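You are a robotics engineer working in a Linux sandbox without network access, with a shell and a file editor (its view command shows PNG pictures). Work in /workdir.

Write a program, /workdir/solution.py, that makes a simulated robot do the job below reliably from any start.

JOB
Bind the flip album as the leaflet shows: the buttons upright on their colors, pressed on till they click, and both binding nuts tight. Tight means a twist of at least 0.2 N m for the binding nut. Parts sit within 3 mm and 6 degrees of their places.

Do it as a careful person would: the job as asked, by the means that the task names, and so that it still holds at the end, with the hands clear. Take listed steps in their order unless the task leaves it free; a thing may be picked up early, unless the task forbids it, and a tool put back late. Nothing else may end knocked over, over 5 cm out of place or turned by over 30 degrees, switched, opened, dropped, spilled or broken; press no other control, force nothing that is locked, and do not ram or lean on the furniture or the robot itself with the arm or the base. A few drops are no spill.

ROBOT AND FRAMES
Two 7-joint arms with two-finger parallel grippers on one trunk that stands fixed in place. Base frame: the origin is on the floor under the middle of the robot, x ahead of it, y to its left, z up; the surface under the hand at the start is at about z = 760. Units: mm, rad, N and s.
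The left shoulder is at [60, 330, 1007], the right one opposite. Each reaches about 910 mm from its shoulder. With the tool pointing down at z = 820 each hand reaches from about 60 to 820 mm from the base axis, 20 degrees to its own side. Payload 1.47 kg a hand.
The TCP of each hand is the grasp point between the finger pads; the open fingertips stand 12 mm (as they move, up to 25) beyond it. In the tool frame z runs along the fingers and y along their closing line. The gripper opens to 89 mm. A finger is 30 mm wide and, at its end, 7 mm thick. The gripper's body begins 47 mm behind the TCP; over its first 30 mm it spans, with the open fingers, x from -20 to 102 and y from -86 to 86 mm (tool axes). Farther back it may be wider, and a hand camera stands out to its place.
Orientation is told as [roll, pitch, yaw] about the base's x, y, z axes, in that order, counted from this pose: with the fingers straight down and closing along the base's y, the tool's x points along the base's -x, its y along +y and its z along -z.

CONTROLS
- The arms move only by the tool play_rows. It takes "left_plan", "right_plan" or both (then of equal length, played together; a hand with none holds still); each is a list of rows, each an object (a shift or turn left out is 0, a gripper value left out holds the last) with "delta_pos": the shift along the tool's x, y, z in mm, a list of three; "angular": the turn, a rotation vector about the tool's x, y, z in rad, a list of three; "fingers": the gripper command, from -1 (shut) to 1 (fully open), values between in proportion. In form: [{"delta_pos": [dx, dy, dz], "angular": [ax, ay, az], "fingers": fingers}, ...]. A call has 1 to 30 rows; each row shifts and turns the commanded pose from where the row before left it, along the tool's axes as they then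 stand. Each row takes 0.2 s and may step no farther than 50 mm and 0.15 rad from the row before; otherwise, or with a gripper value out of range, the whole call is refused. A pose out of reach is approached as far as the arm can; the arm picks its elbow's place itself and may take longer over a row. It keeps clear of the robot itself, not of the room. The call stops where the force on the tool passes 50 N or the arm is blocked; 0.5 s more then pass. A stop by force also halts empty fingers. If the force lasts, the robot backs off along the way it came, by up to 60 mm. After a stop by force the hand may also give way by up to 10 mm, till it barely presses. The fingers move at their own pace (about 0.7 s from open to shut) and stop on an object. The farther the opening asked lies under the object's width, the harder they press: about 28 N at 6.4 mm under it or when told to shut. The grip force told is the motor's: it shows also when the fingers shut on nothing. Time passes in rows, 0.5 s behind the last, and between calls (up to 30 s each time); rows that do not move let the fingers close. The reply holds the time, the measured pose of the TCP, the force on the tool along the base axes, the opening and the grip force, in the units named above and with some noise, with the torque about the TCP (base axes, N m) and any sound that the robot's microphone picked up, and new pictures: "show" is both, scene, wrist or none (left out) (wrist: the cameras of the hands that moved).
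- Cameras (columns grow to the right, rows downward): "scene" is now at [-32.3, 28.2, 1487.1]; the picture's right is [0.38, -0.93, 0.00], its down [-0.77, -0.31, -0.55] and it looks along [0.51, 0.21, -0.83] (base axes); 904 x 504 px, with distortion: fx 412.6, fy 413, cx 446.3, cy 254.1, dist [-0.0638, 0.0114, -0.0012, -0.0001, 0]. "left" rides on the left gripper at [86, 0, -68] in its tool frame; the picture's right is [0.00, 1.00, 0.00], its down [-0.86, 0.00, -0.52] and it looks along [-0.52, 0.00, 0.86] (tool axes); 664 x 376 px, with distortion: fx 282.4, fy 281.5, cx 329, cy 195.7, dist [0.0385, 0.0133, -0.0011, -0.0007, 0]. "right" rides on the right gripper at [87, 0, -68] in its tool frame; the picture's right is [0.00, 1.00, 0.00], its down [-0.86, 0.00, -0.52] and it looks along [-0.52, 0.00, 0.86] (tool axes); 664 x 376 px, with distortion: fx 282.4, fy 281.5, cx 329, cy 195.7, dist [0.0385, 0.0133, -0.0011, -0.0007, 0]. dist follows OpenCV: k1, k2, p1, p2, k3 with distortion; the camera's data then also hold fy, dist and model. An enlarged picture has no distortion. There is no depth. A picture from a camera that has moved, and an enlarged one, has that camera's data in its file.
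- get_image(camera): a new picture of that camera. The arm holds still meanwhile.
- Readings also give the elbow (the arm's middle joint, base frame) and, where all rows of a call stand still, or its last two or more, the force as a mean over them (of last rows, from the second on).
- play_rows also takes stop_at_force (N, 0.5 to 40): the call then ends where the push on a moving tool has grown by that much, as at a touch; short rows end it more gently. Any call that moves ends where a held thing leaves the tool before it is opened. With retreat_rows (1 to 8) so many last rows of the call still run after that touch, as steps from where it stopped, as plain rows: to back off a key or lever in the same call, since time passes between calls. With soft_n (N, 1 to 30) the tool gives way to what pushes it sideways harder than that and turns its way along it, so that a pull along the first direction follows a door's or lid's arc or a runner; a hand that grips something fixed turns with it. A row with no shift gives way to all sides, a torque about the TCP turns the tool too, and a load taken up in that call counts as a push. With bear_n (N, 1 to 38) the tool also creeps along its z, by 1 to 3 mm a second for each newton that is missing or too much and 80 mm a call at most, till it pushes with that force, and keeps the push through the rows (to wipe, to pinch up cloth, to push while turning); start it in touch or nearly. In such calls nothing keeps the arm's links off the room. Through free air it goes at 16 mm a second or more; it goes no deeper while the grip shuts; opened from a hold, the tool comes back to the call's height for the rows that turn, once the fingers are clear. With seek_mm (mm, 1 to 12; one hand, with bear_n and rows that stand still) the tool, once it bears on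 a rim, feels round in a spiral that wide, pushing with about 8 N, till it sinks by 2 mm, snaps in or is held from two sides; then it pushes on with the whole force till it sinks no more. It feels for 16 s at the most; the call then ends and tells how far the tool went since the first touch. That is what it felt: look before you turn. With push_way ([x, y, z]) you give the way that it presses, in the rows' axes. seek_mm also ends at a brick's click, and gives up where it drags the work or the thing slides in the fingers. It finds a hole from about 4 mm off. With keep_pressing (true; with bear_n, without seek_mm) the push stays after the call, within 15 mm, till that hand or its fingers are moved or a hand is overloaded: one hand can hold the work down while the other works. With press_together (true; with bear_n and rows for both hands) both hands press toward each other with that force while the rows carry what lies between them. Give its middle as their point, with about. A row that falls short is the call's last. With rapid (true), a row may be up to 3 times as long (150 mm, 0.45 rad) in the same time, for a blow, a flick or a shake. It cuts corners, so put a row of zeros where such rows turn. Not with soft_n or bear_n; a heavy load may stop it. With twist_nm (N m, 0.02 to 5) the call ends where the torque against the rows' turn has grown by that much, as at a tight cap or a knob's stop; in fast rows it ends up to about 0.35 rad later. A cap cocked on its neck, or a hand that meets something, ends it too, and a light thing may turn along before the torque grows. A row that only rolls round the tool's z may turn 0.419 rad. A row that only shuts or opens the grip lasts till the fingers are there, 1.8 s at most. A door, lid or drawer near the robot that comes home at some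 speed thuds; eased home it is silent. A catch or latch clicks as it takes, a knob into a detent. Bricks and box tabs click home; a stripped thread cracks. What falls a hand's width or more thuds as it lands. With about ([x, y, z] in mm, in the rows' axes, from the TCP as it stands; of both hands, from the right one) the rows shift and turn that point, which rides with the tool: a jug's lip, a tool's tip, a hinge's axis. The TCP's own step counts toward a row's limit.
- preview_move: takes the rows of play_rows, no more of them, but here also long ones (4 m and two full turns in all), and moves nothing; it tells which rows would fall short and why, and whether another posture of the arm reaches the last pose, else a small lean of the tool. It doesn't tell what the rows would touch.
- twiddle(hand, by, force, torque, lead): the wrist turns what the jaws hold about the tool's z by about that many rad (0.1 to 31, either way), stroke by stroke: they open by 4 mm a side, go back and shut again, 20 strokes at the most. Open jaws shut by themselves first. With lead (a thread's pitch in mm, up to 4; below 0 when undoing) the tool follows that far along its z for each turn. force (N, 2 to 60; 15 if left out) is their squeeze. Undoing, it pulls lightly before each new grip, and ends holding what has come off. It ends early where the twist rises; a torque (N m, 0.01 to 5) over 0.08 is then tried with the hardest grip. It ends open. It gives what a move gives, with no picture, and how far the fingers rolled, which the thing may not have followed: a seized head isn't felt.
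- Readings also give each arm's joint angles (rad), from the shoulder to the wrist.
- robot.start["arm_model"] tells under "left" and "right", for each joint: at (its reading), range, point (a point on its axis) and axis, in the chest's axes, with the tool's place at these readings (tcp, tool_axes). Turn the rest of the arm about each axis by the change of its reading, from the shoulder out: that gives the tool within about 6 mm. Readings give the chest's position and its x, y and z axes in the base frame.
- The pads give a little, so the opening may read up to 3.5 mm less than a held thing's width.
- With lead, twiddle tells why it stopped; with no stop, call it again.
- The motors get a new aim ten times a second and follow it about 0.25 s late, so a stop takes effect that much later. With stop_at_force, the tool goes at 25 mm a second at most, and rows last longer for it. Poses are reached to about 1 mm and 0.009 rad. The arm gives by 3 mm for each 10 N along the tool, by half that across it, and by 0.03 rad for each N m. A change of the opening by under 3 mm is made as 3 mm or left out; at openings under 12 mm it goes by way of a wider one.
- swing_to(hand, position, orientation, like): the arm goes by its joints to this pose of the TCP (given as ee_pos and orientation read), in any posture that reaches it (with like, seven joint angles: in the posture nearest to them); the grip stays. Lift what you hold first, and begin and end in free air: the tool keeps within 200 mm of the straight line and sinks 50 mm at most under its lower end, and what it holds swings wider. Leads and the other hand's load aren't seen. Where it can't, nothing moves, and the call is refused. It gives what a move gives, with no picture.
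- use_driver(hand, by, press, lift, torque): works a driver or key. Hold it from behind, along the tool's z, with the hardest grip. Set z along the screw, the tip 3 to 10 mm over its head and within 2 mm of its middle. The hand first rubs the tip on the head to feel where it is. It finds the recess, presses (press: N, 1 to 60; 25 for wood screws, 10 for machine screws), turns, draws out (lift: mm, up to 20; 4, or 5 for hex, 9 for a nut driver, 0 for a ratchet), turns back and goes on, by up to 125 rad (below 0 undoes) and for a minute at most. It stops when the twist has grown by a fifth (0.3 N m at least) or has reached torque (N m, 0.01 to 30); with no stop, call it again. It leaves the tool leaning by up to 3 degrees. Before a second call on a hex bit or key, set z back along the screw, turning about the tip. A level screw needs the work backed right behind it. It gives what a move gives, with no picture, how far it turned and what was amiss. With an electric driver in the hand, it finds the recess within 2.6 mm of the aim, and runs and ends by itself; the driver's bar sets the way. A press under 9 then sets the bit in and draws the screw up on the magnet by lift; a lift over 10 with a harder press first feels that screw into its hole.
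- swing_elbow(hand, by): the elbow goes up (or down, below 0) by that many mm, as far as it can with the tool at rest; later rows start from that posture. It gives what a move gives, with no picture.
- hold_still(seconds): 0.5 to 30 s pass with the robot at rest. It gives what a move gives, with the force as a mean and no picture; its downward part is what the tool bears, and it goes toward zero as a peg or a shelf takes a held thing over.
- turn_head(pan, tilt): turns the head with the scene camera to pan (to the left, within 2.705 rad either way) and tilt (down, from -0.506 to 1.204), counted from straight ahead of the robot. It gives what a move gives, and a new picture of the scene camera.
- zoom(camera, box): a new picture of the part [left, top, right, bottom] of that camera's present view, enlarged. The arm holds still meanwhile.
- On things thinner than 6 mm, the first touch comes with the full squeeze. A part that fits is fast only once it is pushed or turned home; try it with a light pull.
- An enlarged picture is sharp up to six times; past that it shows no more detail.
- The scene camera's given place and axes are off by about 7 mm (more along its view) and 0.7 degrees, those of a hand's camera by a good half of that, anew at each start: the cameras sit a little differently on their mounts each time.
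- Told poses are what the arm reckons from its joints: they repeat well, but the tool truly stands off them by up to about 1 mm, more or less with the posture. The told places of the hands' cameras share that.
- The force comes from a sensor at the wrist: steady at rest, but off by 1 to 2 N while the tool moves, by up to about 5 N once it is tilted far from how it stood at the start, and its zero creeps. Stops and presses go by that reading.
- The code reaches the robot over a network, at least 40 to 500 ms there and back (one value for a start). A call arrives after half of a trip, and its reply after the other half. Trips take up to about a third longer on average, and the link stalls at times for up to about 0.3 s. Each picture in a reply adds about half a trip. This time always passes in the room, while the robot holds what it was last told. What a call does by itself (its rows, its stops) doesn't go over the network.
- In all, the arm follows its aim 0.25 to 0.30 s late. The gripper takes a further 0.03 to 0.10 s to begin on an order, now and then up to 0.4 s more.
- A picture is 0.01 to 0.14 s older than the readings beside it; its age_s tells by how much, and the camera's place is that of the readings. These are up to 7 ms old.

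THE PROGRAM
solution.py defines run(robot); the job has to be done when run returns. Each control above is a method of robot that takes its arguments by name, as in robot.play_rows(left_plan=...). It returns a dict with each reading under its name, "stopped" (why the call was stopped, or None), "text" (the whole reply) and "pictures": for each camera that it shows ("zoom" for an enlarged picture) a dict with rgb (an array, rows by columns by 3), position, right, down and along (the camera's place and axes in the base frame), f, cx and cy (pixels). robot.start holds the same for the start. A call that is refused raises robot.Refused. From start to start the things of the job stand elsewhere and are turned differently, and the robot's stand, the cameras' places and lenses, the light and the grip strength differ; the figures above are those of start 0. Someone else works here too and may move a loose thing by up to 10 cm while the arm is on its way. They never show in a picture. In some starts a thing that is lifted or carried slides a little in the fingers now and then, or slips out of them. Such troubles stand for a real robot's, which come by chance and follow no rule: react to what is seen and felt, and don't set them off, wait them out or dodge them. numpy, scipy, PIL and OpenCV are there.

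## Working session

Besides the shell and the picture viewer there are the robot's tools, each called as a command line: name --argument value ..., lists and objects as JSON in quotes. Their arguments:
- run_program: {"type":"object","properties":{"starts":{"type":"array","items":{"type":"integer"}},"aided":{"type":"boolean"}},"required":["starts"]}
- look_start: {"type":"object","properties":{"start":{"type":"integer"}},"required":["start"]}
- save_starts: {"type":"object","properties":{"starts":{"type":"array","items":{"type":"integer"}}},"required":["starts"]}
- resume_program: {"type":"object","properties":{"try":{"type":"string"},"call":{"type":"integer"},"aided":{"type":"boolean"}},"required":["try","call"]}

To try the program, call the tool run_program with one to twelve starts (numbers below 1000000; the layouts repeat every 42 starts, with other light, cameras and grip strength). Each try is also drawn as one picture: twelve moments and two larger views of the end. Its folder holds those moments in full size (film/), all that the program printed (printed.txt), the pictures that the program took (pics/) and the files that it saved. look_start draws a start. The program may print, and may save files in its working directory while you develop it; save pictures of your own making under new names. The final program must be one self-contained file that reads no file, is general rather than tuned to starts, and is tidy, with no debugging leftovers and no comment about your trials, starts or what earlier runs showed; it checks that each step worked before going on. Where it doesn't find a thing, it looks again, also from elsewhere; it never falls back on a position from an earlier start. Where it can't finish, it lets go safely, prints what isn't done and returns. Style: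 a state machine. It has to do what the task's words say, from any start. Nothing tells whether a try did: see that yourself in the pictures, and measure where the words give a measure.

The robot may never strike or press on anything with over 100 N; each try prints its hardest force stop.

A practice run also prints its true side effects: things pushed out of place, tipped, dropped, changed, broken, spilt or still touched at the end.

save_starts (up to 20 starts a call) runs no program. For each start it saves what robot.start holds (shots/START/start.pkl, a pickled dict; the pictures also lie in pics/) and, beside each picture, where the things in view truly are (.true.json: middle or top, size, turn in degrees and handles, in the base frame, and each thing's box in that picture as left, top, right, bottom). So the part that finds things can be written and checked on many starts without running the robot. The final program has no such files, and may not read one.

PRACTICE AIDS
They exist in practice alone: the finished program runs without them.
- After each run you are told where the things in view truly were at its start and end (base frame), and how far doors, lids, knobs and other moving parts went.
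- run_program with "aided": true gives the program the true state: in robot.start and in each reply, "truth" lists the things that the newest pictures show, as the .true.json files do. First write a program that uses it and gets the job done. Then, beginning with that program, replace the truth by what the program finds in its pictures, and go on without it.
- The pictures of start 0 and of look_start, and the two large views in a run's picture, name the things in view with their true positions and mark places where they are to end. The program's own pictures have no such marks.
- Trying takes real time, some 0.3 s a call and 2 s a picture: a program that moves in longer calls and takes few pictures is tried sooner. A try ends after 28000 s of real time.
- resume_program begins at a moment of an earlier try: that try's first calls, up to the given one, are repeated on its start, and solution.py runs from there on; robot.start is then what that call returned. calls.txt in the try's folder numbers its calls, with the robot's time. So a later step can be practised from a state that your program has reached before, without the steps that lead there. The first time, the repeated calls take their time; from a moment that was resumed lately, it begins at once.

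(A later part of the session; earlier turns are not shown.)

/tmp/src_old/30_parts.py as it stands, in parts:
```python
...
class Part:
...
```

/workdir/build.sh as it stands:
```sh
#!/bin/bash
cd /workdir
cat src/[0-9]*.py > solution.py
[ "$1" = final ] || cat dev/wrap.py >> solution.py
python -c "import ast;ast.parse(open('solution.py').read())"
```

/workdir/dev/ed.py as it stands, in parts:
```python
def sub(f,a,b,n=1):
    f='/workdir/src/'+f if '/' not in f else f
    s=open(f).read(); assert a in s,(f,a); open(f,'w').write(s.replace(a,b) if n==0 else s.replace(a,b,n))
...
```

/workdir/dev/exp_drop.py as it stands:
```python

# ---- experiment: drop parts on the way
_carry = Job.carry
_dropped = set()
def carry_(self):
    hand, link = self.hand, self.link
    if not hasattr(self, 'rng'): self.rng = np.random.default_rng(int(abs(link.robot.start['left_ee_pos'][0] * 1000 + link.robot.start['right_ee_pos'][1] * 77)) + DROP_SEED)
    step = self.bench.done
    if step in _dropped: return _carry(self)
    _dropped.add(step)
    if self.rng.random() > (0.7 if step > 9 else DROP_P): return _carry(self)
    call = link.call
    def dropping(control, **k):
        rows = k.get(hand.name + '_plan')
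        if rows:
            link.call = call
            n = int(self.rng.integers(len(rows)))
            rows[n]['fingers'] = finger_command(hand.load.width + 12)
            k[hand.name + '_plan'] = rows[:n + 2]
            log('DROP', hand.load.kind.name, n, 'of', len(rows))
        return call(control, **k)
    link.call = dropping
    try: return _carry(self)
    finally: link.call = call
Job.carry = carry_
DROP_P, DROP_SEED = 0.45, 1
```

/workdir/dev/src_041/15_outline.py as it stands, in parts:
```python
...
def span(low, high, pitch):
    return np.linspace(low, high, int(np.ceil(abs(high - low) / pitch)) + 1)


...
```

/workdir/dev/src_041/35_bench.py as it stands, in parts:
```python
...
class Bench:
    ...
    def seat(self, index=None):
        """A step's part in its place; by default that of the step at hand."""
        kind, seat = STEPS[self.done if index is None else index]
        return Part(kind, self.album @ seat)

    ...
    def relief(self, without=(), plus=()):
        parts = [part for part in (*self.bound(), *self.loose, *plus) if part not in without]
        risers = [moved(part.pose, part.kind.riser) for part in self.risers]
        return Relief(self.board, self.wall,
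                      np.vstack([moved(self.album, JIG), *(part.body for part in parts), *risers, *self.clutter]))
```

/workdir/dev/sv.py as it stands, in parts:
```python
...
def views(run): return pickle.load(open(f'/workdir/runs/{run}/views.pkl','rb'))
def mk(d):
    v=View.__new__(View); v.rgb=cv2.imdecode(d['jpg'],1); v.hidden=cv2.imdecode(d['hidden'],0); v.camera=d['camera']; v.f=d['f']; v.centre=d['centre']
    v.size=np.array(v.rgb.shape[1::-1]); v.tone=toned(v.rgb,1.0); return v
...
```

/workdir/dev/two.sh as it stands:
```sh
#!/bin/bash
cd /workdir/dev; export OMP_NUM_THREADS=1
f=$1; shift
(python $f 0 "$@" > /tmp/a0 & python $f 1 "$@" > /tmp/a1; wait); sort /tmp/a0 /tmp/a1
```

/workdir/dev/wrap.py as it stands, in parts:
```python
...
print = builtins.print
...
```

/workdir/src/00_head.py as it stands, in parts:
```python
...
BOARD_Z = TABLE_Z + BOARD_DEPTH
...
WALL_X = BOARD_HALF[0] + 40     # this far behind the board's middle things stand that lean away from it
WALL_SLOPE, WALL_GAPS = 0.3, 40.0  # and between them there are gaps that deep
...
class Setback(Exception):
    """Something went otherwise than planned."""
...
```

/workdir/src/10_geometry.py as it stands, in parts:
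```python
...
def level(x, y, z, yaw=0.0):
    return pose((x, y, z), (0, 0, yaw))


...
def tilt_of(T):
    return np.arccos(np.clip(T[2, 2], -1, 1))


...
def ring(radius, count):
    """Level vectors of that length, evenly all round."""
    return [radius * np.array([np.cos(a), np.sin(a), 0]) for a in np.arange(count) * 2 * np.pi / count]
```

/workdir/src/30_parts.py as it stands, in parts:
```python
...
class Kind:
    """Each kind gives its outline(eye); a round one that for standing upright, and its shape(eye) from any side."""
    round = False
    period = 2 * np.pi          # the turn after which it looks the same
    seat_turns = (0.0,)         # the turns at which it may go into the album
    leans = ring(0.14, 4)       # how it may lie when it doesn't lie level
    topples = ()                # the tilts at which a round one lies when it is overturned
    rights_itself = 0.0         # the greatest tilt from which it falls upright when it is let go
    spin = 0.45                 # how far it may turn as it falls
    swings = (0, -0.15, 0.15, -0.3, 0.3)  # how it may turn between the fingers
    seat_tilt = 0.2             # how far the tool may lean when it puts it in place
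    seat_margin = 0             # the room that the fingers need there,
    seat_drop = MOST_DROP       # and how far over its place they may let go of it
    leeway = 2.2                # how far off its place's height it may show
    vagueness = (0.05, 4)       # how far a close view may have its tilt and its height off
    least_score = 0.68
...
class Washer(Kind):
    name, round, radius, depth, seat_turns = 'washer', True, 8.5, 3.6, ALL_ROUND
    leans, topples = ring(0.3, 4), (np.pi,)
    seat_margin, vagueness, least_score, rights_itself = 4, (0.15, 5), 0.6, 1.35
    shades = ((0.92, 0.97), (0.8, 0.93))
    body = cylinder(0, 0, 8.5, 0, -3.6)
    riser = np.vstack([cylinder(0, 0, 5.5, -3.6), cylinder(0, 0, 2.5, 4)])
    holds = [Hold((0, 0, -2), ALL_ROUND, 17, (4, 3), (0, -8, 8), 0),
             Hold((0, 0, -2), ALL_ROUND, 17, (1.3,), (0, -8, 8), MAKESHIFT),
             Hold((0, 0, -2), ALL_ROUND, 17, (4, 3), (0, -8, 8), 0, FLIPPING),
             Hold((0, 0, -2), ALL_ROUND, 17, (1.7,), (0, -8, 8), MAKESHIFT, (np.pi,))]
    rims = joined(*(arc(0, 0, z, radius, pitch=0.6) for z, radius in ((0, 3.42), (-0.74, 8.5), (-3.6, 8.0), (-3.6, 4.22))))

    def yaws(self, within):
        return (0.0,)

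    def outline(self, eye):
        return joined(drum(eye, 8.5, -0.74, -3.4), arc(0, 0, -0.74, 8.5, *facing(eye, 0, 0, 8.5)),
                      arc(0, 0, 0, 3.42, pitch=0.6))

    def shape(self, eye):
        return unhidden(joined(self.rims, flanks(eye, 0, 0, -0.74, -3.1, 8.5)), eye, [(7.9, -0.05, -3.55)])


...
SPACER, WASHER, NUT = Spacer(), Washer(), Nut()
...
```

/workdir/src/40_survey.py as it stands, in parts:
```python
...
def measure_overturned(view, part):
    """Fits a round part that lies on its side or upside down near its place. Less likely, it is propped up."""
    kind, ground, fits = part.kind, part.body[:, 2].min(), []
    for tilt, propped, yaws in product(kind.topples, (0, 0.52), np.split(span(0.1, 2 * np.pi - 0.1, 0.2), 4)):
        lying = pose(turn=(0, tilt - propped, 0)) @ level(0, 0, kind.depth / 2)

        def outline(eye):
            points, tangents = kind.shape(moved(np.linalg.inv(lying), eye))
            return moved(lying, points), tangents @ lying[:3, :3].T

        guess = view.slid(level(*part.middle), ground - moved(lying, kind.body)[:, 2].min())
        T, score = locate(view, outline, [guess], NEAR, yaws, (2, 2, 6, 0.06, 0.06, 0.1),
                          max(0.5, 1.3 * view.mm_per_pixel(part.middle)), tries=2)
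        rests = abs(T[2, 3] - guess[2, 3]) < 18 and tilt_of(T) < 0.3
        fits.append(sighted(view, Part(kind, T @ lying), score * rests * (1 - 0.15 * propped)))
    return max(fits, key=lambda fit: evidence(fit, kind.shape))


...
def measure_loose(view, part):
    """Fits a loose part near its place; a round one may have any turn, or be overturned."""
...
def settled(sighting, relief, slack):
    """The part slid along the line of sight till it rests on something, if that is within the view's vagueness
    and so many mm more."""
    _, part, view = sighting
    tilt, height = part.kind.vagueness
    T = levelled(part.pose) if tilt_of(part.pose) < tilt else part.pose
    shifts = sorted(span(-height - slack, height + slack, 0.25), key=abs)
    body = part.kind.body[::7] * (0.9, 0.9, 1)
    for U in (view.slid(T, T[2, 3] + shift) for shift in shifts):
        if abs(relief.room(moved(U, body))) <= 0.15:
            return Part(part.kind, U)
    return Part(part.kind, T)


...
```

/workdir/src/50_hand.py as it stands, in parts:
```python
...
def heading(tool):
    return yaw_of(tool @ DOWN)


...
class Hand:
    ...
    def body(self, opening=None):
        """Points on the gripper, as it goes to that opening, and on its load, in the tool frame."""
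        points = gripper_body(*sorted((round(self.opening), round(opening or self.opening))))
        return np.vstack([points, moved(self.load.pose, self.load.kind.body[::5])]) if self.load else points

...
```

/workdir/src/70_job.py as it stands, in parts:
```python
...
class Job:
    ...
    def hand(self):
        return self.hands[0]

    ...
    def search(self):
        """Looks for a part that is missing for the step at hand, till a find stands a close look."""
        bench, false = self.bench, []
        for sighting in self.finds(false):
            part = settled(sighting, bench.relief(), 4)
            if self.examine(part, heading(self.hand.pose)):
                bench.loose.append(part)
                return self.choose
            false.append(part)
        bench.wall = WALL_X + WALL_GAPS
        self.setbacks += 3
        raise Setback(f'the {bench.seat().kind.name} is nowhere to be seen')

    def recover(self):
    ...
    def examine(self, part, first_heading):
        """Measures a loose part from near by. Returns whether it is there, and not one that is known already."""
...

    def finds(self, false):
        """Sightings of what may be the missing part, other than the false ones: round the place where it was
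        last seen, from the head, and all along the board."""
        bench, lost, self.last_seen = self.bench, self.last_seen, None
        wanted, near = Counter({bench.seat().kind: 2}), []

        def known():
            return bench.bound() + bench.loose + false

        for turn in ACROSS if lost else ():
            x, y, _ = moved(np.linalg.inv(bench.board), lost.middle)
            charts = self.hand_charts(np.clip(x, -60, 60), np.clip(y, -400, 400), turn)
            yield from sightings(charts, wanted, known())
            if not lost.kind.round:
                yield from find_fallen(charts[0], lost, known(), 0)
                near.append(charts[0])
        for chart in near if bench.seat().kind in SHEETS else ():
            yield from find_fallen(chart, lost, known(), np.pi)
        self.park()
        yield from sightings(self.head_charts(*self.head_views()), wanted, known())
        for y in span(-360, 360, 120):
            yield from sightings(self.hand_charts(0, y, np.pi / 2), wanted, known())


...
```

```bash
cd /workdir; f() { awk "/FLIP $2/{f=1} f" runs/043_start$1/log.txt | grep -v ' c[0-9]* \|CHOOSE\|RECOVER\|sightings.* 0 of\|mark#\|album shift\|CARRY\|PICK\|LOOK\|INSERT\|SLIDE\|LET_GO\|ALIGN' | sed 's/ yaw [-0-9.]* lean \[[^]]*\] *| err/ | err/; s/ G \[.*goal/ goal/' | cut -c1-170 | sed -n "$3"; }; echo 0; f 0 washer 1,45p; echo 5; f 5 washer 1,60p
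```

```text
0
 1296.3 FLIP washer
 1299.0    measure#124 washer 0.88 shift [ 0.9  -0.32 -0.53] tilt 0 [395.4  149.82 778.07] | err [ 0.42 -0.18  0.27] true yaw -90.0 tilt 0
 1299.0    plan left tool [392.6  144.96 799.24] yaw 60.0 lean [ 29.8 -17.2] goal [376.22  94.37 788.58] yaw -150.0 lean [ 35.8 -62. ]
 1325.1 SET_DOWN step 14 (after call 529)
 1332.8    plan washer left RELAY gap 12 w 17 goal [394.78 105.08 788.7 ] yaw 150.0 lean [ 53.  -91.8] cpu 1.7
 1332.8 SEARCH step 14 (after call 533)
 1338.9    sightings#125 2 of 2 missing []
 1338.9        washer 0.79 [-86.74 -73.56 -11.24] yaw 0.1 lean [-1.7 -2.6] tilt 3
 1338.9        washer 0.65 [16.5  -1.53 59.53] yaw 1.1 lean [-19.7  -7.6] tilt 21
 1342.9    measure#127 washer 0.65 shift [ 1.02 -2.85 10.75] tilt 6 [388.9  103.55 765.49] | err [ 0.06  0.67 -4.3 ] true yaw -179.0 tilt 180
 1342.9    plan washer left DRAG gap 0 w 10.0 goal [403.79 102.1  769.6 ] yaw 0.6 lean [0. 0.] cpu 6.5
 1342.9 DRAG step 14 (after call 537)
 1371.5    plan washer left BIND gap 12 w 17 goal [495.08 218.94 824.63] yaw 164.8 lean [0. 0.] cpu 0.9
 1378.1    measure#128 washer 0.76 shift [-1.36  0.6  -2.9 ] tilt 152 [403.28 102.67 763.32] | err [ 1.43 -0.3  -3.1 ] true yaw -179.0 tilt 180
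 1381.3    measure#129 washer 0.70 shift [ 1.11 -0.16 -1.8 ] tilt 152 [404.37 102.51 761.51] | err [ 2.54 -0.45 -4.9 ] true yaw -179.0 tilt 180
 1381.3 !! SETBACK there is no way to pick up the washer
 1381.3 SEARCH step 14 (after call 548)
 1393.0    sightings#130 1 of 2 missing ['washer']
 1393.0        washer 0.73 [-74.83 -81.78 -10.3 ] yaw -0.6 lean [-7.4 -2. ] tilt 8
 1397.7    measure#132 washer 0.90 shift [ 1.13  4.22 14.52] tilt 179 [401.09 102.54 766.61] | err [ 0.09 -0.48  0.41] true yaw -179.0 tilt 180
 1397.7    plan washer left RELAY gap 12 w 17 goal [ 474.38 -110.58  775.  ] yaw -90.0 lean [155.9  90. ] cpu 0.4
 1419.6 SET_DOWN step 14 (after call 560)
 1427.3    plan washer right RELAY gap 12 w 17 goal [469.93  68.46 792.63] yaw 150.0 lean [-64.1 -37. ] cpu 0.9
 1452.0    measure#133 washer 0.89 shift [0.35 0.34 0.76] tilt 180 [ 474.73 -110.23  775.76] | err [0.73 0.76 0.56] true yaw -102.0 tilt 180
 1452.0    plan washer left RELAY gap 6 w 17 goal [403.18 109.92 789.8 ] yaw 60.0 lean [-37.   64.1] cpu 1.0
 1468.7    measure#134 washer 0.79 shift [-1.58 -0.72  2.71] tilt 180 [ 472.89 -110.96  777.72] | err [-1.12  0.05  2.52] true yaw -102.0 tilt 180
 1468.7    plan washer left RELAY gap 12 w 17 goal [479.62  68.46 792.63] yaw -150.0 lean [-64.1  37. ] cpu 1.2
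 1494.4 SET_DOWN step 14 (after call 589)
 1499.5    plan washer left BIND gap 12 w 17 goal [495.08 218.94 824.2 ] yaw 179.8 lean [0. 0.] cpu 0.9
 1503.9    measure#135 washer 0.73 shift [ 2.26 -0.71  0.17] tilt 1 [477.07  59.38 769.77] | err [ 0.04 -0.64 -0.03] true yaw 178.0 tilt 0
 1503.9    plan washer left BIND gap 12 w 17 goal [495.08 218.94 824.2 ] yaw 179.8 lean [0. 0.] cpu 0.9
 1521.3    measure#136 washer 0.80 shift [0.58 0.11 0.14] turn [0.78 0.27 0.01] [475.02 219.36 847.36] | err [0.04 0.33 0.56] true yaw 148.0 tilt 1
 1537.8 CHECK step 14 (after call 612)
 1539.7    measure#139 washer 0.87 shift [ 0.59 -1.3   0.88] turn [-0.25 -0.19 -0.01] [495.87 218.36 824.87] | err [-0.13 -0.65  0.07] true yaw 148.0 tilt 0
 1539.7 FLIP washer
 1542.3    measure#140 washer 0.84 shift [ 1.29 -0.61 -0.31] tilt 0 [395.78 209.63 778.29] | err [ 0.77 -0.37  0.49] true yaw -90.0 tilt 0
 1558.5    measure#141 washer 0.75 shift [-1.58 -0.14 -2.44] tilt 1 [394.33 209.5  776.16] | err [-0.69 -0.49 -1.64] true yaw -90.0 tilt 0
 1558.5    plan left tool [390.69 204.94 799.24] yaw 60.0 lean [ 29.8 -17.2] goal [376.22  94.37 788.58] yaw -150.0 lean [ 35.8 -62. ]
 1594.2 SET_DOWN step 15 (after call 632)
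 1602.2    plan washer left RELAY gap 12 w 17 goal [394.78 105.08 788.7 ] yaw 150.0 lean [ 53.  -91.8] cpu 3.5
 1602.2 SEARCH step 15 (after call 636)
 1608.2    sightings#142 2 of 2 missing []
 1608.2        washer 0.88 [-88.43 -77.05 -10.37] yaw 0.2 lean [11.9  4.4] tilt 13
 1608.2        washer 0.66 [16.84 -1.01 58.57] yaw 1.1 lean [-19.6  -7.3] tilt 21
 1612.2    measure#144 washer 0.78 shift [ 1.38 -3.73 14.8 ] tilt 179 [387.61  99.65 766.87] | err [-0.4  -0.32  0.67] true yaw -153.0 tilt 180
5
  884.5 FLIP washer
  887.5    measure#81 washer 0.84 shift [ 1.59  0.22 -1.5 ] tilt 0 [545.86 109.66 777.1 ] | err [ 0.86 -0.34 -0.7 ] true yaw -90.0 tilt 0
  887.5    plan right tool [540.85 112.04 799.24] yaw -30.3 lean [-17.3 -29.7] goal [526.55 165.16 788.58] yaw 149.7 lean [-36.1 -61.9]
  915.2 SET_DOWN step 14 (after call 447)
  922.9    plan washer right RELAY gap 12 w 17 goal [545.06 154.35 788.7 ] yaw 179.7 lean [-53.4 -91.6] cpu 1.6
  922.9 SEARCH step 14 (after call 451)
  927.5    sightings#82 1 of 2 missing ['washer']
  927.5        washer 0.70 [-83.42  84.02 -10.91] yaw 0.3 lean [8.1 0.3] tilt 8
  932.4    measure#84 washer 0.59 shift [-1.79 -2.24  9.94] tilt 170 [539.73 161.41 761.45] | err [-0.11  2.15 -4.77] true yaw 23.0 tilt 180
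  935.9    measure#85 washer 0.91 shift [-0.28 -4.42 14.57] tilt 180 [541.42 158.97 766.06] | err [ 1.4  -0.02 -0.14] true yaw 23.0 tilt 180
  935.9    plan washer right RELAY gap 12 w 17 goal [ 625.53 -211.33  775.  ] yaw 26.6 lean [  5.8 179.9] cpu 0.4
  954.3 SET_DOWN step 14 (after call 464)
  961.9    plan washer left RELAY gap 12 w 17 goal [642.58 -36.25 792.63] yaw -120.3 lean [-36.7  64.3] cpu 0.9
  978.0    measure#86 washer 0.86 shift [-0.21  0.52  0.57] tilt 179 [ 625.34 -210.86  775.57] | err [-0.68 -0.82  0.37] true yaw 8.0 tilt 180
  978.0    plan washer left RELAY gap 6 w 17 goal [641.03 -34.26 792.63] yaw 119.7 lean [-52.1  52.6] cpu 0.8
 1005.0 SET_DOWN step 14 (after call 481)
 1009.8    plan washer left BIND gap 12 w 17 goal [646.39 118.73 824.2 ] yaw 165.3 lean [0. 0.] cpu 0.7
 1016.3    measure#87 washer 0.74 shift [ 1.33 -5.04  0.03] tilt 0 [635.5  -46.1  769.63] | err [ 0.5  -0.09 -0.17] true yaw 25.0 tilt 0
 1016.3    plan washer left BIND gap 12 w 17 goal [646.39 118.73 824.2 ] yaw 165.3 lean [0. 0.] cpu 0.7
 1033.1    measure#88 washer 0.82 shift [-0.44  0.06  0.18] turn [0.16 0.35 0.03] [632.1 126.5 847. ] | err [ 0.1  -0.51  0.2 ] true yaw 71.0 tilt 0
 1049.5 CHECK step 14 (after call 504)
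 1051.3    measure#91 washer 0.87 shift [ 0.39 -0.51  1.33] turn [-0.23 -0.35 -0.01] [646.16 119.08 825.62] | err [0.17 0.08 0.82] true yaw 70.0 tilt 0
 1051.3 FLIP washer
 1054.0    measure#92 washer 0.85 shift [ 1.81 -0.05 -0.49] tilt 1 [545.78  49.31 778.11] | err [ 0.79 -0.71  0.31] true yaw -90.0 tilt 0
 1054.0    plan left tool [543.01  44.26 799.24] yaw 59.7 lean [ 29.7 -17.3] goal [525.76  -6.28 788.58] yaw -150.3 lean [ 35.5 -62.2]
 1076.9 SET_DOWN step 15 (after call 515)
 1084.5    plan washer left RELAY gap 12 w 17 goal [544.38   4.36 788.7 ] yaw 149.7 lean [ 52.6 -92. ] cpu 1.5
 1084.5 SEARCH step 15 (after call 519)
 1090.5    sightings#93 2 of 2 missing []
 1090.5        washer 0.97 [-87.91 -73.61 -11.78] yaw 0.1 lean [13.1  2.2] tilt 13
 1090.5        washer 0.60 [18.51  6.93 55.32] yaw -143.0 lean [ 97.7 140.9] tilt 171
 1095.0    measure#95 washer 0.68 shift [ 2.17 -2.59 12.67] tilt 10 [538.37   3.37 766.91] | err [ 0.57  0.6  -2.87] true yaw 180.0 tilt 180
 1095.0    plan washer left BIND gap 12 w 17 goal [645.8   39.59 824.29] yaw 135.0 lean [0. 0.] cpu 1.0
 1114.7    measure#96 washer 0.61 shift [-1.82 -0.01 -2.78] turn [-2.07  1.42 -0.01] [628.9   39.99 844.77] | err [-2.02  0.   -3.03] true yaw -48.0 tilt 170
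 1134.1 CHECK step 15 (after call 546)
 1135.9    measure#99 washer 0.68 shift [-1.55  0.6   0.27] turn [ 7.85  6.02 -0.05] [644.37  39.86 824.69] | err [ -1.82   0.1  -10.09] true yaw -67.0 tilt 138
 1139.8    measure#100 washer 0.33 shift [ 1.93 -1.86  0.21] turn [-0.61  7.66 -0.13] [647.85  37.4  824.63] | err [  1.61  -2.62 -10.16] true yaw -67.0 tilt 138
 1143.7    measure#101 washer 0.68 shift [-3.06  1.   -0.08] turn [ 9.48  6.65 -0.05] [642.86  40.25 824.34] | err [ -3.34   0.55 -10.42] true yaw -67.0 tilt 138
 1143.7 PUSH step 15 (after call 552)
 1154.9 CHECK step 15 (after call 556)
 1156.7    measure#102 washer 0.28 shift [-1.13  0.24 -6.34] turn [-3.24  3.7   0.04] [644.8   39.5  818.07] | err [ -4.32  -0.61 -14.72] true yaw -86.0 tilt 98
 1160.6    measure#103 washer 0.30 shift [ 4.99 -0.09  3.23] turn [-2.6  -1.95 -0.02] [650.91  39.16 827.65] | err [ 1.97 -0.92 -5.15] true yaw -86.0 tilt 98
 1164.6    measure#104 washer 0.26 shift [-1.64 -1.18 -1.14] turn [ 7.09 16.39  0.09] [644.28  38.08 823.28] | err [-5.23 -1.7  -9.43] true yaw -86.0 tilt 98
 1164.6 !! SETBACK the washer is not in its place
 1164.6 SEARCH step 15 (after call 562)
 1179.0    sightings#107 2 of 2 missing []
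 1179.0        washer 0.66 [19.17  6.74 56.73] yaw 0.2 lean [  1.7 -33.1] tilt 33
 1179.0        washer 0.65 [18.08 -9.41 63.92] yaw -0.7 lean [22.8 -4.4] tilt 23
 1182.4    measure#109 washer 0.32 shift [ 0.32 -0.14  2.86] tilt 34 [644.25  82.52 830.83] | err [  1.24 -37.31   6.33] true yaw 70.0 tilt 0
 1186.8    measure#110 washer 0.35 shift [ 2.27  5.44 -0.14] tilt 29 [646.31  88.21 827.9 ] | err [  3.19 -31.73   3.33] true yaw 70.0 tilt 0
 1188.9    measure#111 washer 0.34 shift [3.43 8.18 4.79] tilt 15 [646.35  79.24 832.04] | err [-2.7 39.7 -0.7] true yaw -86.0 tilt 98
 1193.2    measure#112 washer 0.34 shift [0.36 6.68 5.37] tilt 13 [643.05  77.84 832.64] | err [-5.78 38.2  -0.11] true yaw -86.0 tilt 98
 1201.5    sightings#113 1 of 2 missing ['washer']
 1201.5        washer 0.64 [ 30.13 -39.83  59.87] yaw -0.0 lean [ 1.6 -4.6] tilt 5
 1212.2    measure#117 washer 0.25 shift [-9.11 -0.98 -5.12] tilt 12 [645.23  38.25 820.71] | err [ -3.44  -1.96 -12.05] true yaw -86.0 tilt 98
 1221.0    measure#118 washer 0.27 shift [-10.38  -2.1    1.97] tilt 9 [644.06  37.08 827.81] | err [-4.71 -3.08 -4.96] true yaw -86.0 tilt 98
 1231.5    sightings#121 1 of 2 missing ['washer']
 1231.5        washer 0.60 [ 105.7  -392.73    4.79] yaw 88.8 lean [-134.3   -2.7] tilt 134
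 1247.8    measure#123 washer 0.18 shift [ 4.72 -4.79 -3.66] tilt 6 [ 733.24 -319.58  770.93] | err [  84.04 -359.59  -61.86] true yaw -86.0 tilt 98
 1252.2    measure#124 washer 0.14 shift [ 5.79 -1.25 -5.06] tilt 12 [ 734.1  -315.68  769.5 ] | err [  85.12 -356.04  -63.27] true yaw -86.0 tilt 98
```

```bash
cd /workdir; f() { awk "/FLIP $2/{f=1} f" runs/043_start$1/log.txt | grep -v ' c[0-9]* \|CHOOSE\|RECOVER\|sightings.* 0 of\|mark#\|album shift\|CARRY\|PICK\|LOOK\|INSERT\|SLIDE\|LET_GO\|ALIGN' | sed 's/ yaw [-0-9.]* lean \[[^]]*\] *| err/ | err/; s/ G \[.*goal/ goal/' | cut -c1-170 | sed -n "$3"; }; echo 3; f 3 front 5,22p; echo 9; f 9 orange 5,20p; echo 17; f 17 front 6,20p; echo 0;  f 0 orange 5,45p
```

```text
3
  545.1    plan front cover left RELAY gap 12 w 58 goal [424.94 513.82 823.68] yaw 0.0 lean [106.    0.1] cpu 1.7
  545.1 SEARCH step 9 (after call 289)
  575.9    fallen#70 front cover 0.70 shift [ -0.8  -44.87 -52.17] [424.01 468.96 768.92] | err [ 0.92 -0.03  0.02] true yaw 89.0 tilt 174
  607.9    measure#71 front cover 0.83 shift [-0.41 -0.76 -0.31] tilt 174 [423.6  468.41 769.11] | err [ 0.5  -0.58  0.21] true yaw 89.0 tilt 174
  620.9    measure#72 front cover 0.76 shift [-0.07  0.11 -0.45] tilt 174 [423.53 468.62 768.91] | err [ 0.43 -0.38  0.02] true yaw 89.0 tilt 174
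  620.9 !! SETBACK there is no way to pick up the front cover
  620.9 SEARCH step 9 (after call 300)
  651.1    fallen#79 front cover 0.77 shift [-0.18  0.25 -0.42] [423.3  469.03 768.99] | err [0.2  0.05 0.1 ] true yaw 89.0 tilt 174
  683.0    measure#80 front cover 0.73 shift [ 0.19 -0.81 -0.47] tilt 174 [423.5  468.32 769.02] | err [ 0.41 -0.68  0.13] true yaw 89.0 tilt 174
  683.0 !! SETBACK there is no way to pick up the front cover
  683.0 SEARCH step 9 (after call 306)
  712.0    fallen#87 front cover 0.69 shift [ 0.22 -0.29  0.04] [423.72 467.85 769.56] | err [ 0.63 -1.16  0.67] true yaw 89.0 tilt 174
  743.8    measure#88 front cover 0.80 shift [ 0.11  1.13 -0.77] tilt 174 [423.82 468.95 769.04] | err [ 0.72 -0.04  0.14] true yaw 89.0 tilt 174
  743.8 !! SETBACK there is no way to pick up the front cover
  743.8 SEARCH step 9 (after call 312)
  772.4    fallen#95 front cover 0.76 shift [-0.16 -0.07 -0.42] [423.67 469.05 769.11] | err [0.58 0.07 0.22] true yaw 89.0 tilt 174
  804.2    measure#96 front cover 0.74 shift [-0.18 -1.33 -0.62] tilt 174 [423.48 467.88 769.24] | err [ 0.39 -1.12  0.35] true yaw 89.0 tilt 174
  804.2 !! SETBACK there is no way to pick up the front cover
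9
  411.3    plan orange page left RELAY gap 12 w 58 goal [445.69 -45.6  823.68] yaw 120.0 lean [ 53.  -91.8] cpu 1.7
  411.3 SEARCH step 7 (after call 213)
  439.9    fallen#49 orange page 0.63 shift [ 29.17 -80.18 -40.01] [ 474.9  -125.67  783.66] | err [ 61.03 -64.45  14.74] true yaw -148.0 tilt 177
  458.8    measure#50 orange page 0.38 shift [ 0.65 -2.55  2.33] tilt 7 [ 475.79 -129.34  784.24] | err [ 61.95 -68.14  15.33] true yaw -148.0 tilt 177
  468.7    measure#51 orange page 0.44 shift [-7.34 -8.28 -1.02] tilt 3 [ 467.72 -135.19  780.9 ] | err [ 53.66 -74.27  11.99] true yaw -148.0 tilt 177
  468.7    fallen#52 orange page 0.68 shift [-30.74 -15.73 -49.52] [414.94 -61.33 772.35] | err [ 0.92 -0.35 -0.75] true yaw -148.0 tilt 177
  486.2    measure#53 orange page 0.79 shift [-0.73  1.84 -1.88] tilt 177 [414.49 -59.98 772.47] | err [ 0.49  0.92 -0.62] true yaw -148.0 tilt 177
  486.2    plan orange page left RELAY gap 12 w 58.0 goal [478.27  68.55 824.17] yaw 150.0 lean [-64.1  37. ] cpu 1.2
  507.5 !! SETBACK the fingers did not get hold of the orange page
  509.0    plan orange page left RELAY gap 12 w 58.0 goal [478.27  68.55 824.17] yaw 150.0 lean [-64.1  37. ] cpu 1.2
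  512.5    measure#54 orange page 0.35 shift [-7.02  4.41  0.27] tilt 177 [407.18 -55.57 773.49] | err [-65.82 -43.67   1.4 ] true yaw -146.0 tilt 180
  516.3    measure#55 orange page 0.34 shift [-7.01  4.14 -2.47] tilt 175 [407.19 -55.89 770.76] | err [-65.8  -44.08  -1.34] true yaw -146.0 tilt 180
  516.3 !! SETBACK the orange page is not where it was seen
  516.3 SEARCH step 7 (after call 236)
  545.5    fallen#63 orange page 0.63 shift [ -7.21 -67.52  11.84] [ 406.98 -127.43  785.06] | err [ -66.03 -115.36   12.96] true yaw -146.0 tilt 180
  578.1    measure#64 orange page 0.50 shift [-1.2  -4.33 -2.67] tilt 178 [ 405.79 -131.76  782.39] | err [ -67.22 -119.67   10.29] true yaw -146.0 tilt 180
17
  612.4    plan front cover left RELAY gap 12 w 58 goal [624.98 229.15 823.68] yaw 180.0 lean [-106.     0.1] cpu 3.0
  612.4 SEARCH step 9 (after call 284)
  638.1    fallen#61 front cover 0.71 shift [  1.85  35.3  -52.27] [626.97 264.43 768.82] | err [ 1.06 -0.59 -0.08] true yaw -93.0 tilt 174
  670.8    measure#62 front cover 0.79 shift [-0.69  1.14 -0.2 ] tilt 174 [626.28 265.28 769.37] | err [0.37 0.29 0.47] true yaw -93.0 tilt 174
  675.2    measure#63 front cover 0.79 shift [ 0.45 -0.28 -0.18] tilt 174 [626.73 265.   769.19] | err [0.82 0.   0.29] true yaw -93.0 tilt 174
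  675.2 !! SETBACK there is no way to pick up the front cover
  675.2 SEARCH step 9 (after call 292)
  705.6    fallen#70 front cover 0.72 shift [-0.06  0.26 -0.06] [626.67 265.37 769.38] | err [0.77 0.38 0.48] true yaw -93.0 tilt 174
  738.1    measure#71 front cover 0.72 shift [-0.08 -1.32 -0.05] tilt 174 [626.59 264.09 769.57] | err [ 0.68 -0.92  0.68] true yaw -93.0 tilt 174
  738.1 !! SETBACK there is no way to pick up the front cover
  738.1 SEARCH step 9 (after call 298)
  769.0    fallen#78 front cover 0.68 shift [-0.4  -0.22  0.73] [626.14 263.96 770.05] | err [ 0.22 -1.04  1.15] true yaw -93.0 tilt 174
  801.4    measure#79 front cover 0.76 shift [0.61 1.18 0.65] tilt 174 [626.77 265.28 770.2 ] | err [0.87 0.28 1.3 ] true yaw -93.0 tilt 174
  801.4 !! SETBACK there is no way to pick up the front cover
  801.4 SEARCH step 9 (after call 304)
0
  361.2    plan orange page left RELAY gap 12 w 58 goal [504.77  30.06 823.68] yaw 150.0 lean [ 91.8 -53. ] cpu 1.7
  361.2 SEARCH step 7 (after call 199)
  390.1    fallen#47 orange page 0.86 shift [ -9.29  -3.   -47.69] [495.44  27.03 774.18] | err [ 0.35 -1.03  1.09] true yaw -155.0 tilt 178
  422.2    measure#48 orange page 0.80 shift [ 0.17 -0.14 -0.67] tilt 178 [495.61  26.91 773.51] | err [ 0.55 -1.09  0.41] true yaw -155.0 tilt 178
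  422.2    plan orange page left RELAY gap 12 w 58.0 goal [527.37  69.2  824.17] yaw -30.0 lean [-64.1  37. ] cpu 1.2
  452.2 SET_DOWN step 7 (after call 214)
  459.4    plan orange page left BIND gap 12 w 21.2 goal [474.73 179.71 811.84] yaw -0.2 lean [0. 0.] cpu 0.0
  467.9    measure#49 orange page 0.56 shift [11.72  8.11 -0.53] tilt 1 [516.49  38.18 767.27] | err [ -4.53 -11.8   -0.63] true yaw -111.0 tilt 0
  472.3    measure#50 orange page 0.55 shift [12.67  9.72  0.99] tilt 1 [517.43  39.77 768.79] | err [ -3.59 -10.25   0.89] true yaw -111.0 tilt 0
  472.3 !! SETBACK the orange page is not where it was seen
  472.3 SEARCH step 7 (after call 223)
  477.2    sightings#51 1 of 2 missing ['orange page']
  477.2        orange page 0.93 [  46.03 -129.38    0.97] yaw -20.7 lean [-0.4  0.8] tilt 1
  480.3    measure#53 orange page 0.95 shift [ 0.59 -0.28  0.11] tilt 0 [521.36  50.52 767.83] | err [ 0.37  0.51 -0.07] true yaw -111.0 tilt 0
  480.3    plan orange page left BIND gap 12 w 21.2 goal [474.73 179.71 811.84] yaw -0.2 lean [0. 0.] cpu 0.0
  500.5    measure#54 orange page 0.63 shift [-0.25 -0.22  0.7 ] turn [0.78 0.52 0.65] [426.96 206.17 847.16] | err [-1.    0.13  0.25] true yaw -90.0 tilt 0
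  527.2 CHECK step 7 (after call 251)
  529.0    measure#57 orange page 0.95 shift [-0.13  0.17  0.57] turn [-0.01 -0.46 -0.29] [474.91 179.81 812.16] | err [-0.11 -0.19  0.26] true yaw -90.0 tilt 0
  529.0    plan spacer left BIND gap 12 w 14 goal [495.04 179.65 817.59] yaw 0.0 lean [0. 0.] cpu 0.0
  533.6    measure#58 spacer 0.91 shift [-0.1  -0.26 -0.19] tilt 0 [ 386.68 -140.22  780.81] | err [-0.32 -0.23 -0.19] true yaw -90.0 tilt 0
  533.6    plan spacer left BIND gap 12 w 14 goal [495.04 179.65 817.59] yaw 0.0 lean [0. 0.] cpu 0.0
  550.8    measure#59 spacer 0.83 shift [ 0.11  0.45 -0.7 ] turn [0.25 0.59 0.09] [533.01 202.48 849.35] | err [-0.02  0.49 -0.65] true yaw -90.0 tilt 2
  569.2 CHECK step 8 (after call 275)
  571.1    measure#62 spacer 0.91 shift [ 0.08 -0.97 -0.02] turn [ 0.14  0.   -0.3 ] [495.18 178.89 818.07] | err [ 0.18 -0.1   0.07] true yaw -91.0 tilt 0
  571.1 FLIP front cover
  574.2    measure#63 front cover 0.95 shift [-0.41 -1.22  0.15] tilt 0 [527.11 344.54 777.75] | err [ 0.11 -0.46  0.65] true yaw -90.0 tilt 0
  574.2    plan left tool [527.11 347.98 794.12] yaw -90.0 lean [-34.4  -0. ] goal [496.36  15.5  822.38] yaw -120.0 lean [ 62.  -35.8]
  598.4 SET_DOWN step 9 (after call 286)
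  607.4    plan front cover left RELAY gap 12 w 58 goal [504.77  30.06 823.68] yaw -30.0 lean [ 91.8 -53. ] cpu 1.8
  607.4 SEARCH step 9 (after call 290)
  639.1    fallen#70 front cover 0.70 shift [-12.57 -22.82 -51.28] [492.05   7.32 769.81] | err [-0.04 -0.62  0.92] true yaw 59.0 tilt 174
  671.2    measure#71 front cover 0.83 shift [ 0.42  0.83 -0.47] tilt 173 [492.48   8.19 769.09] | err [0.39 0.24 0.19] true yaw 59.0 tilt 174
  671.2    plan cat button left RELAY gap 12 w 22 goal [544.79 180.06 777.44] yaw 180.0 lean [0. 0.] cpu 3.4
  677.0    measure#72 cat button 0.95 shift [-0.04 -0.32 -0.11] tilt 0 [552.07  -6.48 775.76] | err [ 0.06 -0.46 -0.24] true yaw 70.0 tilt 0
  677.0    plan cat button left RELAY gap 12 w 22 goal [544.79 180.06 777.44] yaw 180.0 lean [0. 0.] cpu 3.3
  699.1 SET_DOWN step 9 (after call 307)
  727.6    measure#73 front cover 0.84 shift [-0.53 -0.39 -0.46] tilt 174 [491.97   7.87 768.87] | err [-0.11 -0.08 -0.02] true yaw 59.0 tilt 174
  727.6    plan front cover left DRAG gap 0 w 10.0 goal [570.32 -24.64 769.35] yaw 148.7 lean [ -90.9 -148.8] cpu 2.0
  727.6 DRAG step 9 (after call 316)
  746.0    plan front cover left RELAY gap 12 w 58 goal [527.75  24.87 824.39] yaw 150.0 lean [-64.1  37. ] cpu 1.2
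  750.0    measure#74 front cover 0.30 shift [ 6.18 10.45  0.91] tilt 178 [576.56 -14.26 770.26] | err [ 63.52 -13.26   1.36] true yaw 57.0 tilt 174
```

```bash
cd /workdir; PYTHONPATH=dev python - <<'EOF'
from ed import *
sub('40_survey.py','''    """The part slid along the line of sight till it rests on something, if that is within the view's vagueness
    and so many mm more."""''','''    """The part slid along the line of sight till it rests on something, if that is within the view's vagueness
    and so many mm more, or as much more as it takes to get out of the ground."""''')
sub('40_survey.py','''    shifts = sorted(span(-height - slack, height + slack, 0.25), key=abs)
''','''    shifts = sorted(span(-height - slack, height + slack + max(0, BOARD_Z - part.body[:, 2].min()), 0.25), key=abs)
''')
sub('40_survey.py','product(kind.topples, (0, 0.52), np.split','product(kind.topples, kind.props, np.split')
sub('30_parts.py','''    topples = ()                # the tilts at which a round one lies when it is overturned
''','''    topples = ()                # the tilts at which a round one lies when it is overturned,
    props = (0, 0.52)           # and by how much it may be propped up from those
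''')
sub('30_parts.py','''    leans, topples = ring(0.3, 4), (np.pi,)
''','''    leans, topples, props = ring(0.3, 4), (np.pi,), (0,)
''')
sub('70_job.py','''        for sighting in self.finds(false):
            part = settled(sighting, bench.relief(), 4)
            if self.examine(part, heading(self.hand.pose)):
                bench.loose.append(part)
                return self.choose
            false.append(part)
        bench.wall = WALL_X + WALL_GAPS
        self.setbacks += 3
        raise Setback(f'the {bench.seat().kind.name} is nowhere to be seen')
''','''        for sighting in self.finds(lost, false):
            part = settled(sighting, bench.relief(), 4)
            if self.examine(part, heading(self.hand.pose)):
                bench.loose.append(part)
                return self.choose
            false.append(part)
        if not any(part.kind is kind for part in bench.loose):
            self.last_seen = lost
        bench.wall = WALL_X + WALL_GAPS
        self.setbacks += 2
        raise Setback(f'the {kind.name} is nowhere to be seen')
''')
sub('70_job.py','''        bench, false = self.bench, []
''','''        bench, kind, false = self.bench, self.bench.seat().kind, []
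        lost, self.last_seen = self.last_seen, None
''')
sub('70_job.py','''    def finds(self, false):''','''    def finds(self, lost, false):''')
sub('70_job.py','''        bench, lost, self.last_seen = self.bench, self.last_seen, None
        wanted, near = Counter({bench.seat().kind: 2}), []
''','''        bench, near = self.bench, []
        wanted = Counter({bench.seat().kind: 2})
''')
EOF
cd dev; cat > t9.py <<'EOF'
from sv import *
out=[]
for run in ('043_start0','043_start5'):
    for i,d in enumerate(views(run)):
        if d['tag']!='measure' or d['kind']!='washer': continue
        tt=[t for t in d['truth'] if t['name']=='washer']
        if not tt: continue
        t=min(tt,key=lambda t:np.linalg.norm(t['centre']-d['T'][0][:3,3]))
        if t['tilt']<175 or np.linalg.norm(np.array(t['centre'])[:2]-d['T'][0][:2,3])>12: continue
        out.append((run,i,d,t))
rng=np.random.default_rng(0)
for run,i,d,t in out[int(sys.argv[1])::2]:
    v=mk(d); r=[]
    for k in range(4):
        c=np.array(t['centre'])+[*rng.normal(0,2,2),1.8]
        s=measure_loose(v,Part(WASHER,level(*c))); e=s.part.middle-t['centre']
        r.append(f'{s.score:.2f}/{np.degrees(tilt_of(s.part.pose)):.0f}/{e[2]:.1f}')
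    print(run,i,*r,flush=True)
EOF
./two.sh t9.py
```

```text
043_start0 127 0.77/179/0.6 0.77/179/0.6 0.77/179/0.7 0.77/179/0.7
043_start0 128 0.83/179/-0.0 0.83/179/0.0 0.83/179/0.0 0.83/179/0.0
043_start0 129 0.64/165/-8.6 0.80/179/-0.1 0.80/179/-0.0 0.64/165/-8.6
043_start0 132 0.90/179/0.5 0.90/179/0.4 0.90/179/0.4 0.90/179/0.5
043_start0 133 0.89/180/0.5 0.89/180/0.5 0.88/180/0.5 0.89/180/0.5
043_start0 134 0.79/180/2.5 0.79/180/2.5 0.79/180/2.5 0.79/180/2.5
043_start0 144 0.78/179/0.7 0.78/179/0.8 0.78/179/0.7 0.78/179/0.7
043_start0 145 0.79/180/2.4 0.78/180/2.5 0.78/179/2.3 0.78/179/2.3
043_start0 150 0.90/179/0.3 0.90/179/0.3 0.90/179/0.3 0.90/179/0.3
043_start0 151 0.93/179/0.6 0.93/179/0.6 0.93/179/0.6 0.93/179/0.6
043_start0 152 0.88/180/0.8 0.89/180/0.8 0.88/179/0.9 0.88/180/0.9
043_start0 153 0.80/179/2.4 0.80/179/2.4 0.80/179/2.4 0.79/179/2.5
043_start5 84 0.93/179/0.8 0.93/179/0.8 0.93/179/0.8 0.93/179/0.8
043_start5 85 0.92/179/-0.0 0.91/179/-0.1 0.91/179/-0.1 0.91/179/-0.1
043_start5 86 0.86/179/0.4 0.86/179/0.4 0.85/179/0.3 0.86/179/0.4
043_start5 95 0.72/179/1.7 0.72/179/1.7 0.72/179/1.7 0.72/179/1.6
```

```bash
cd /workdir; ./build.sh; sed -i 's/^DROP_P, DROP_SEED = .*/DROP_P, DROP_SEED = 0.45, 1/' dev/exp_drop.py; cat dev/exp_drop.py >> solution.py; rm -rf dev/src_044; cp -r src dev/src_044
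```

```text
(no output)
```

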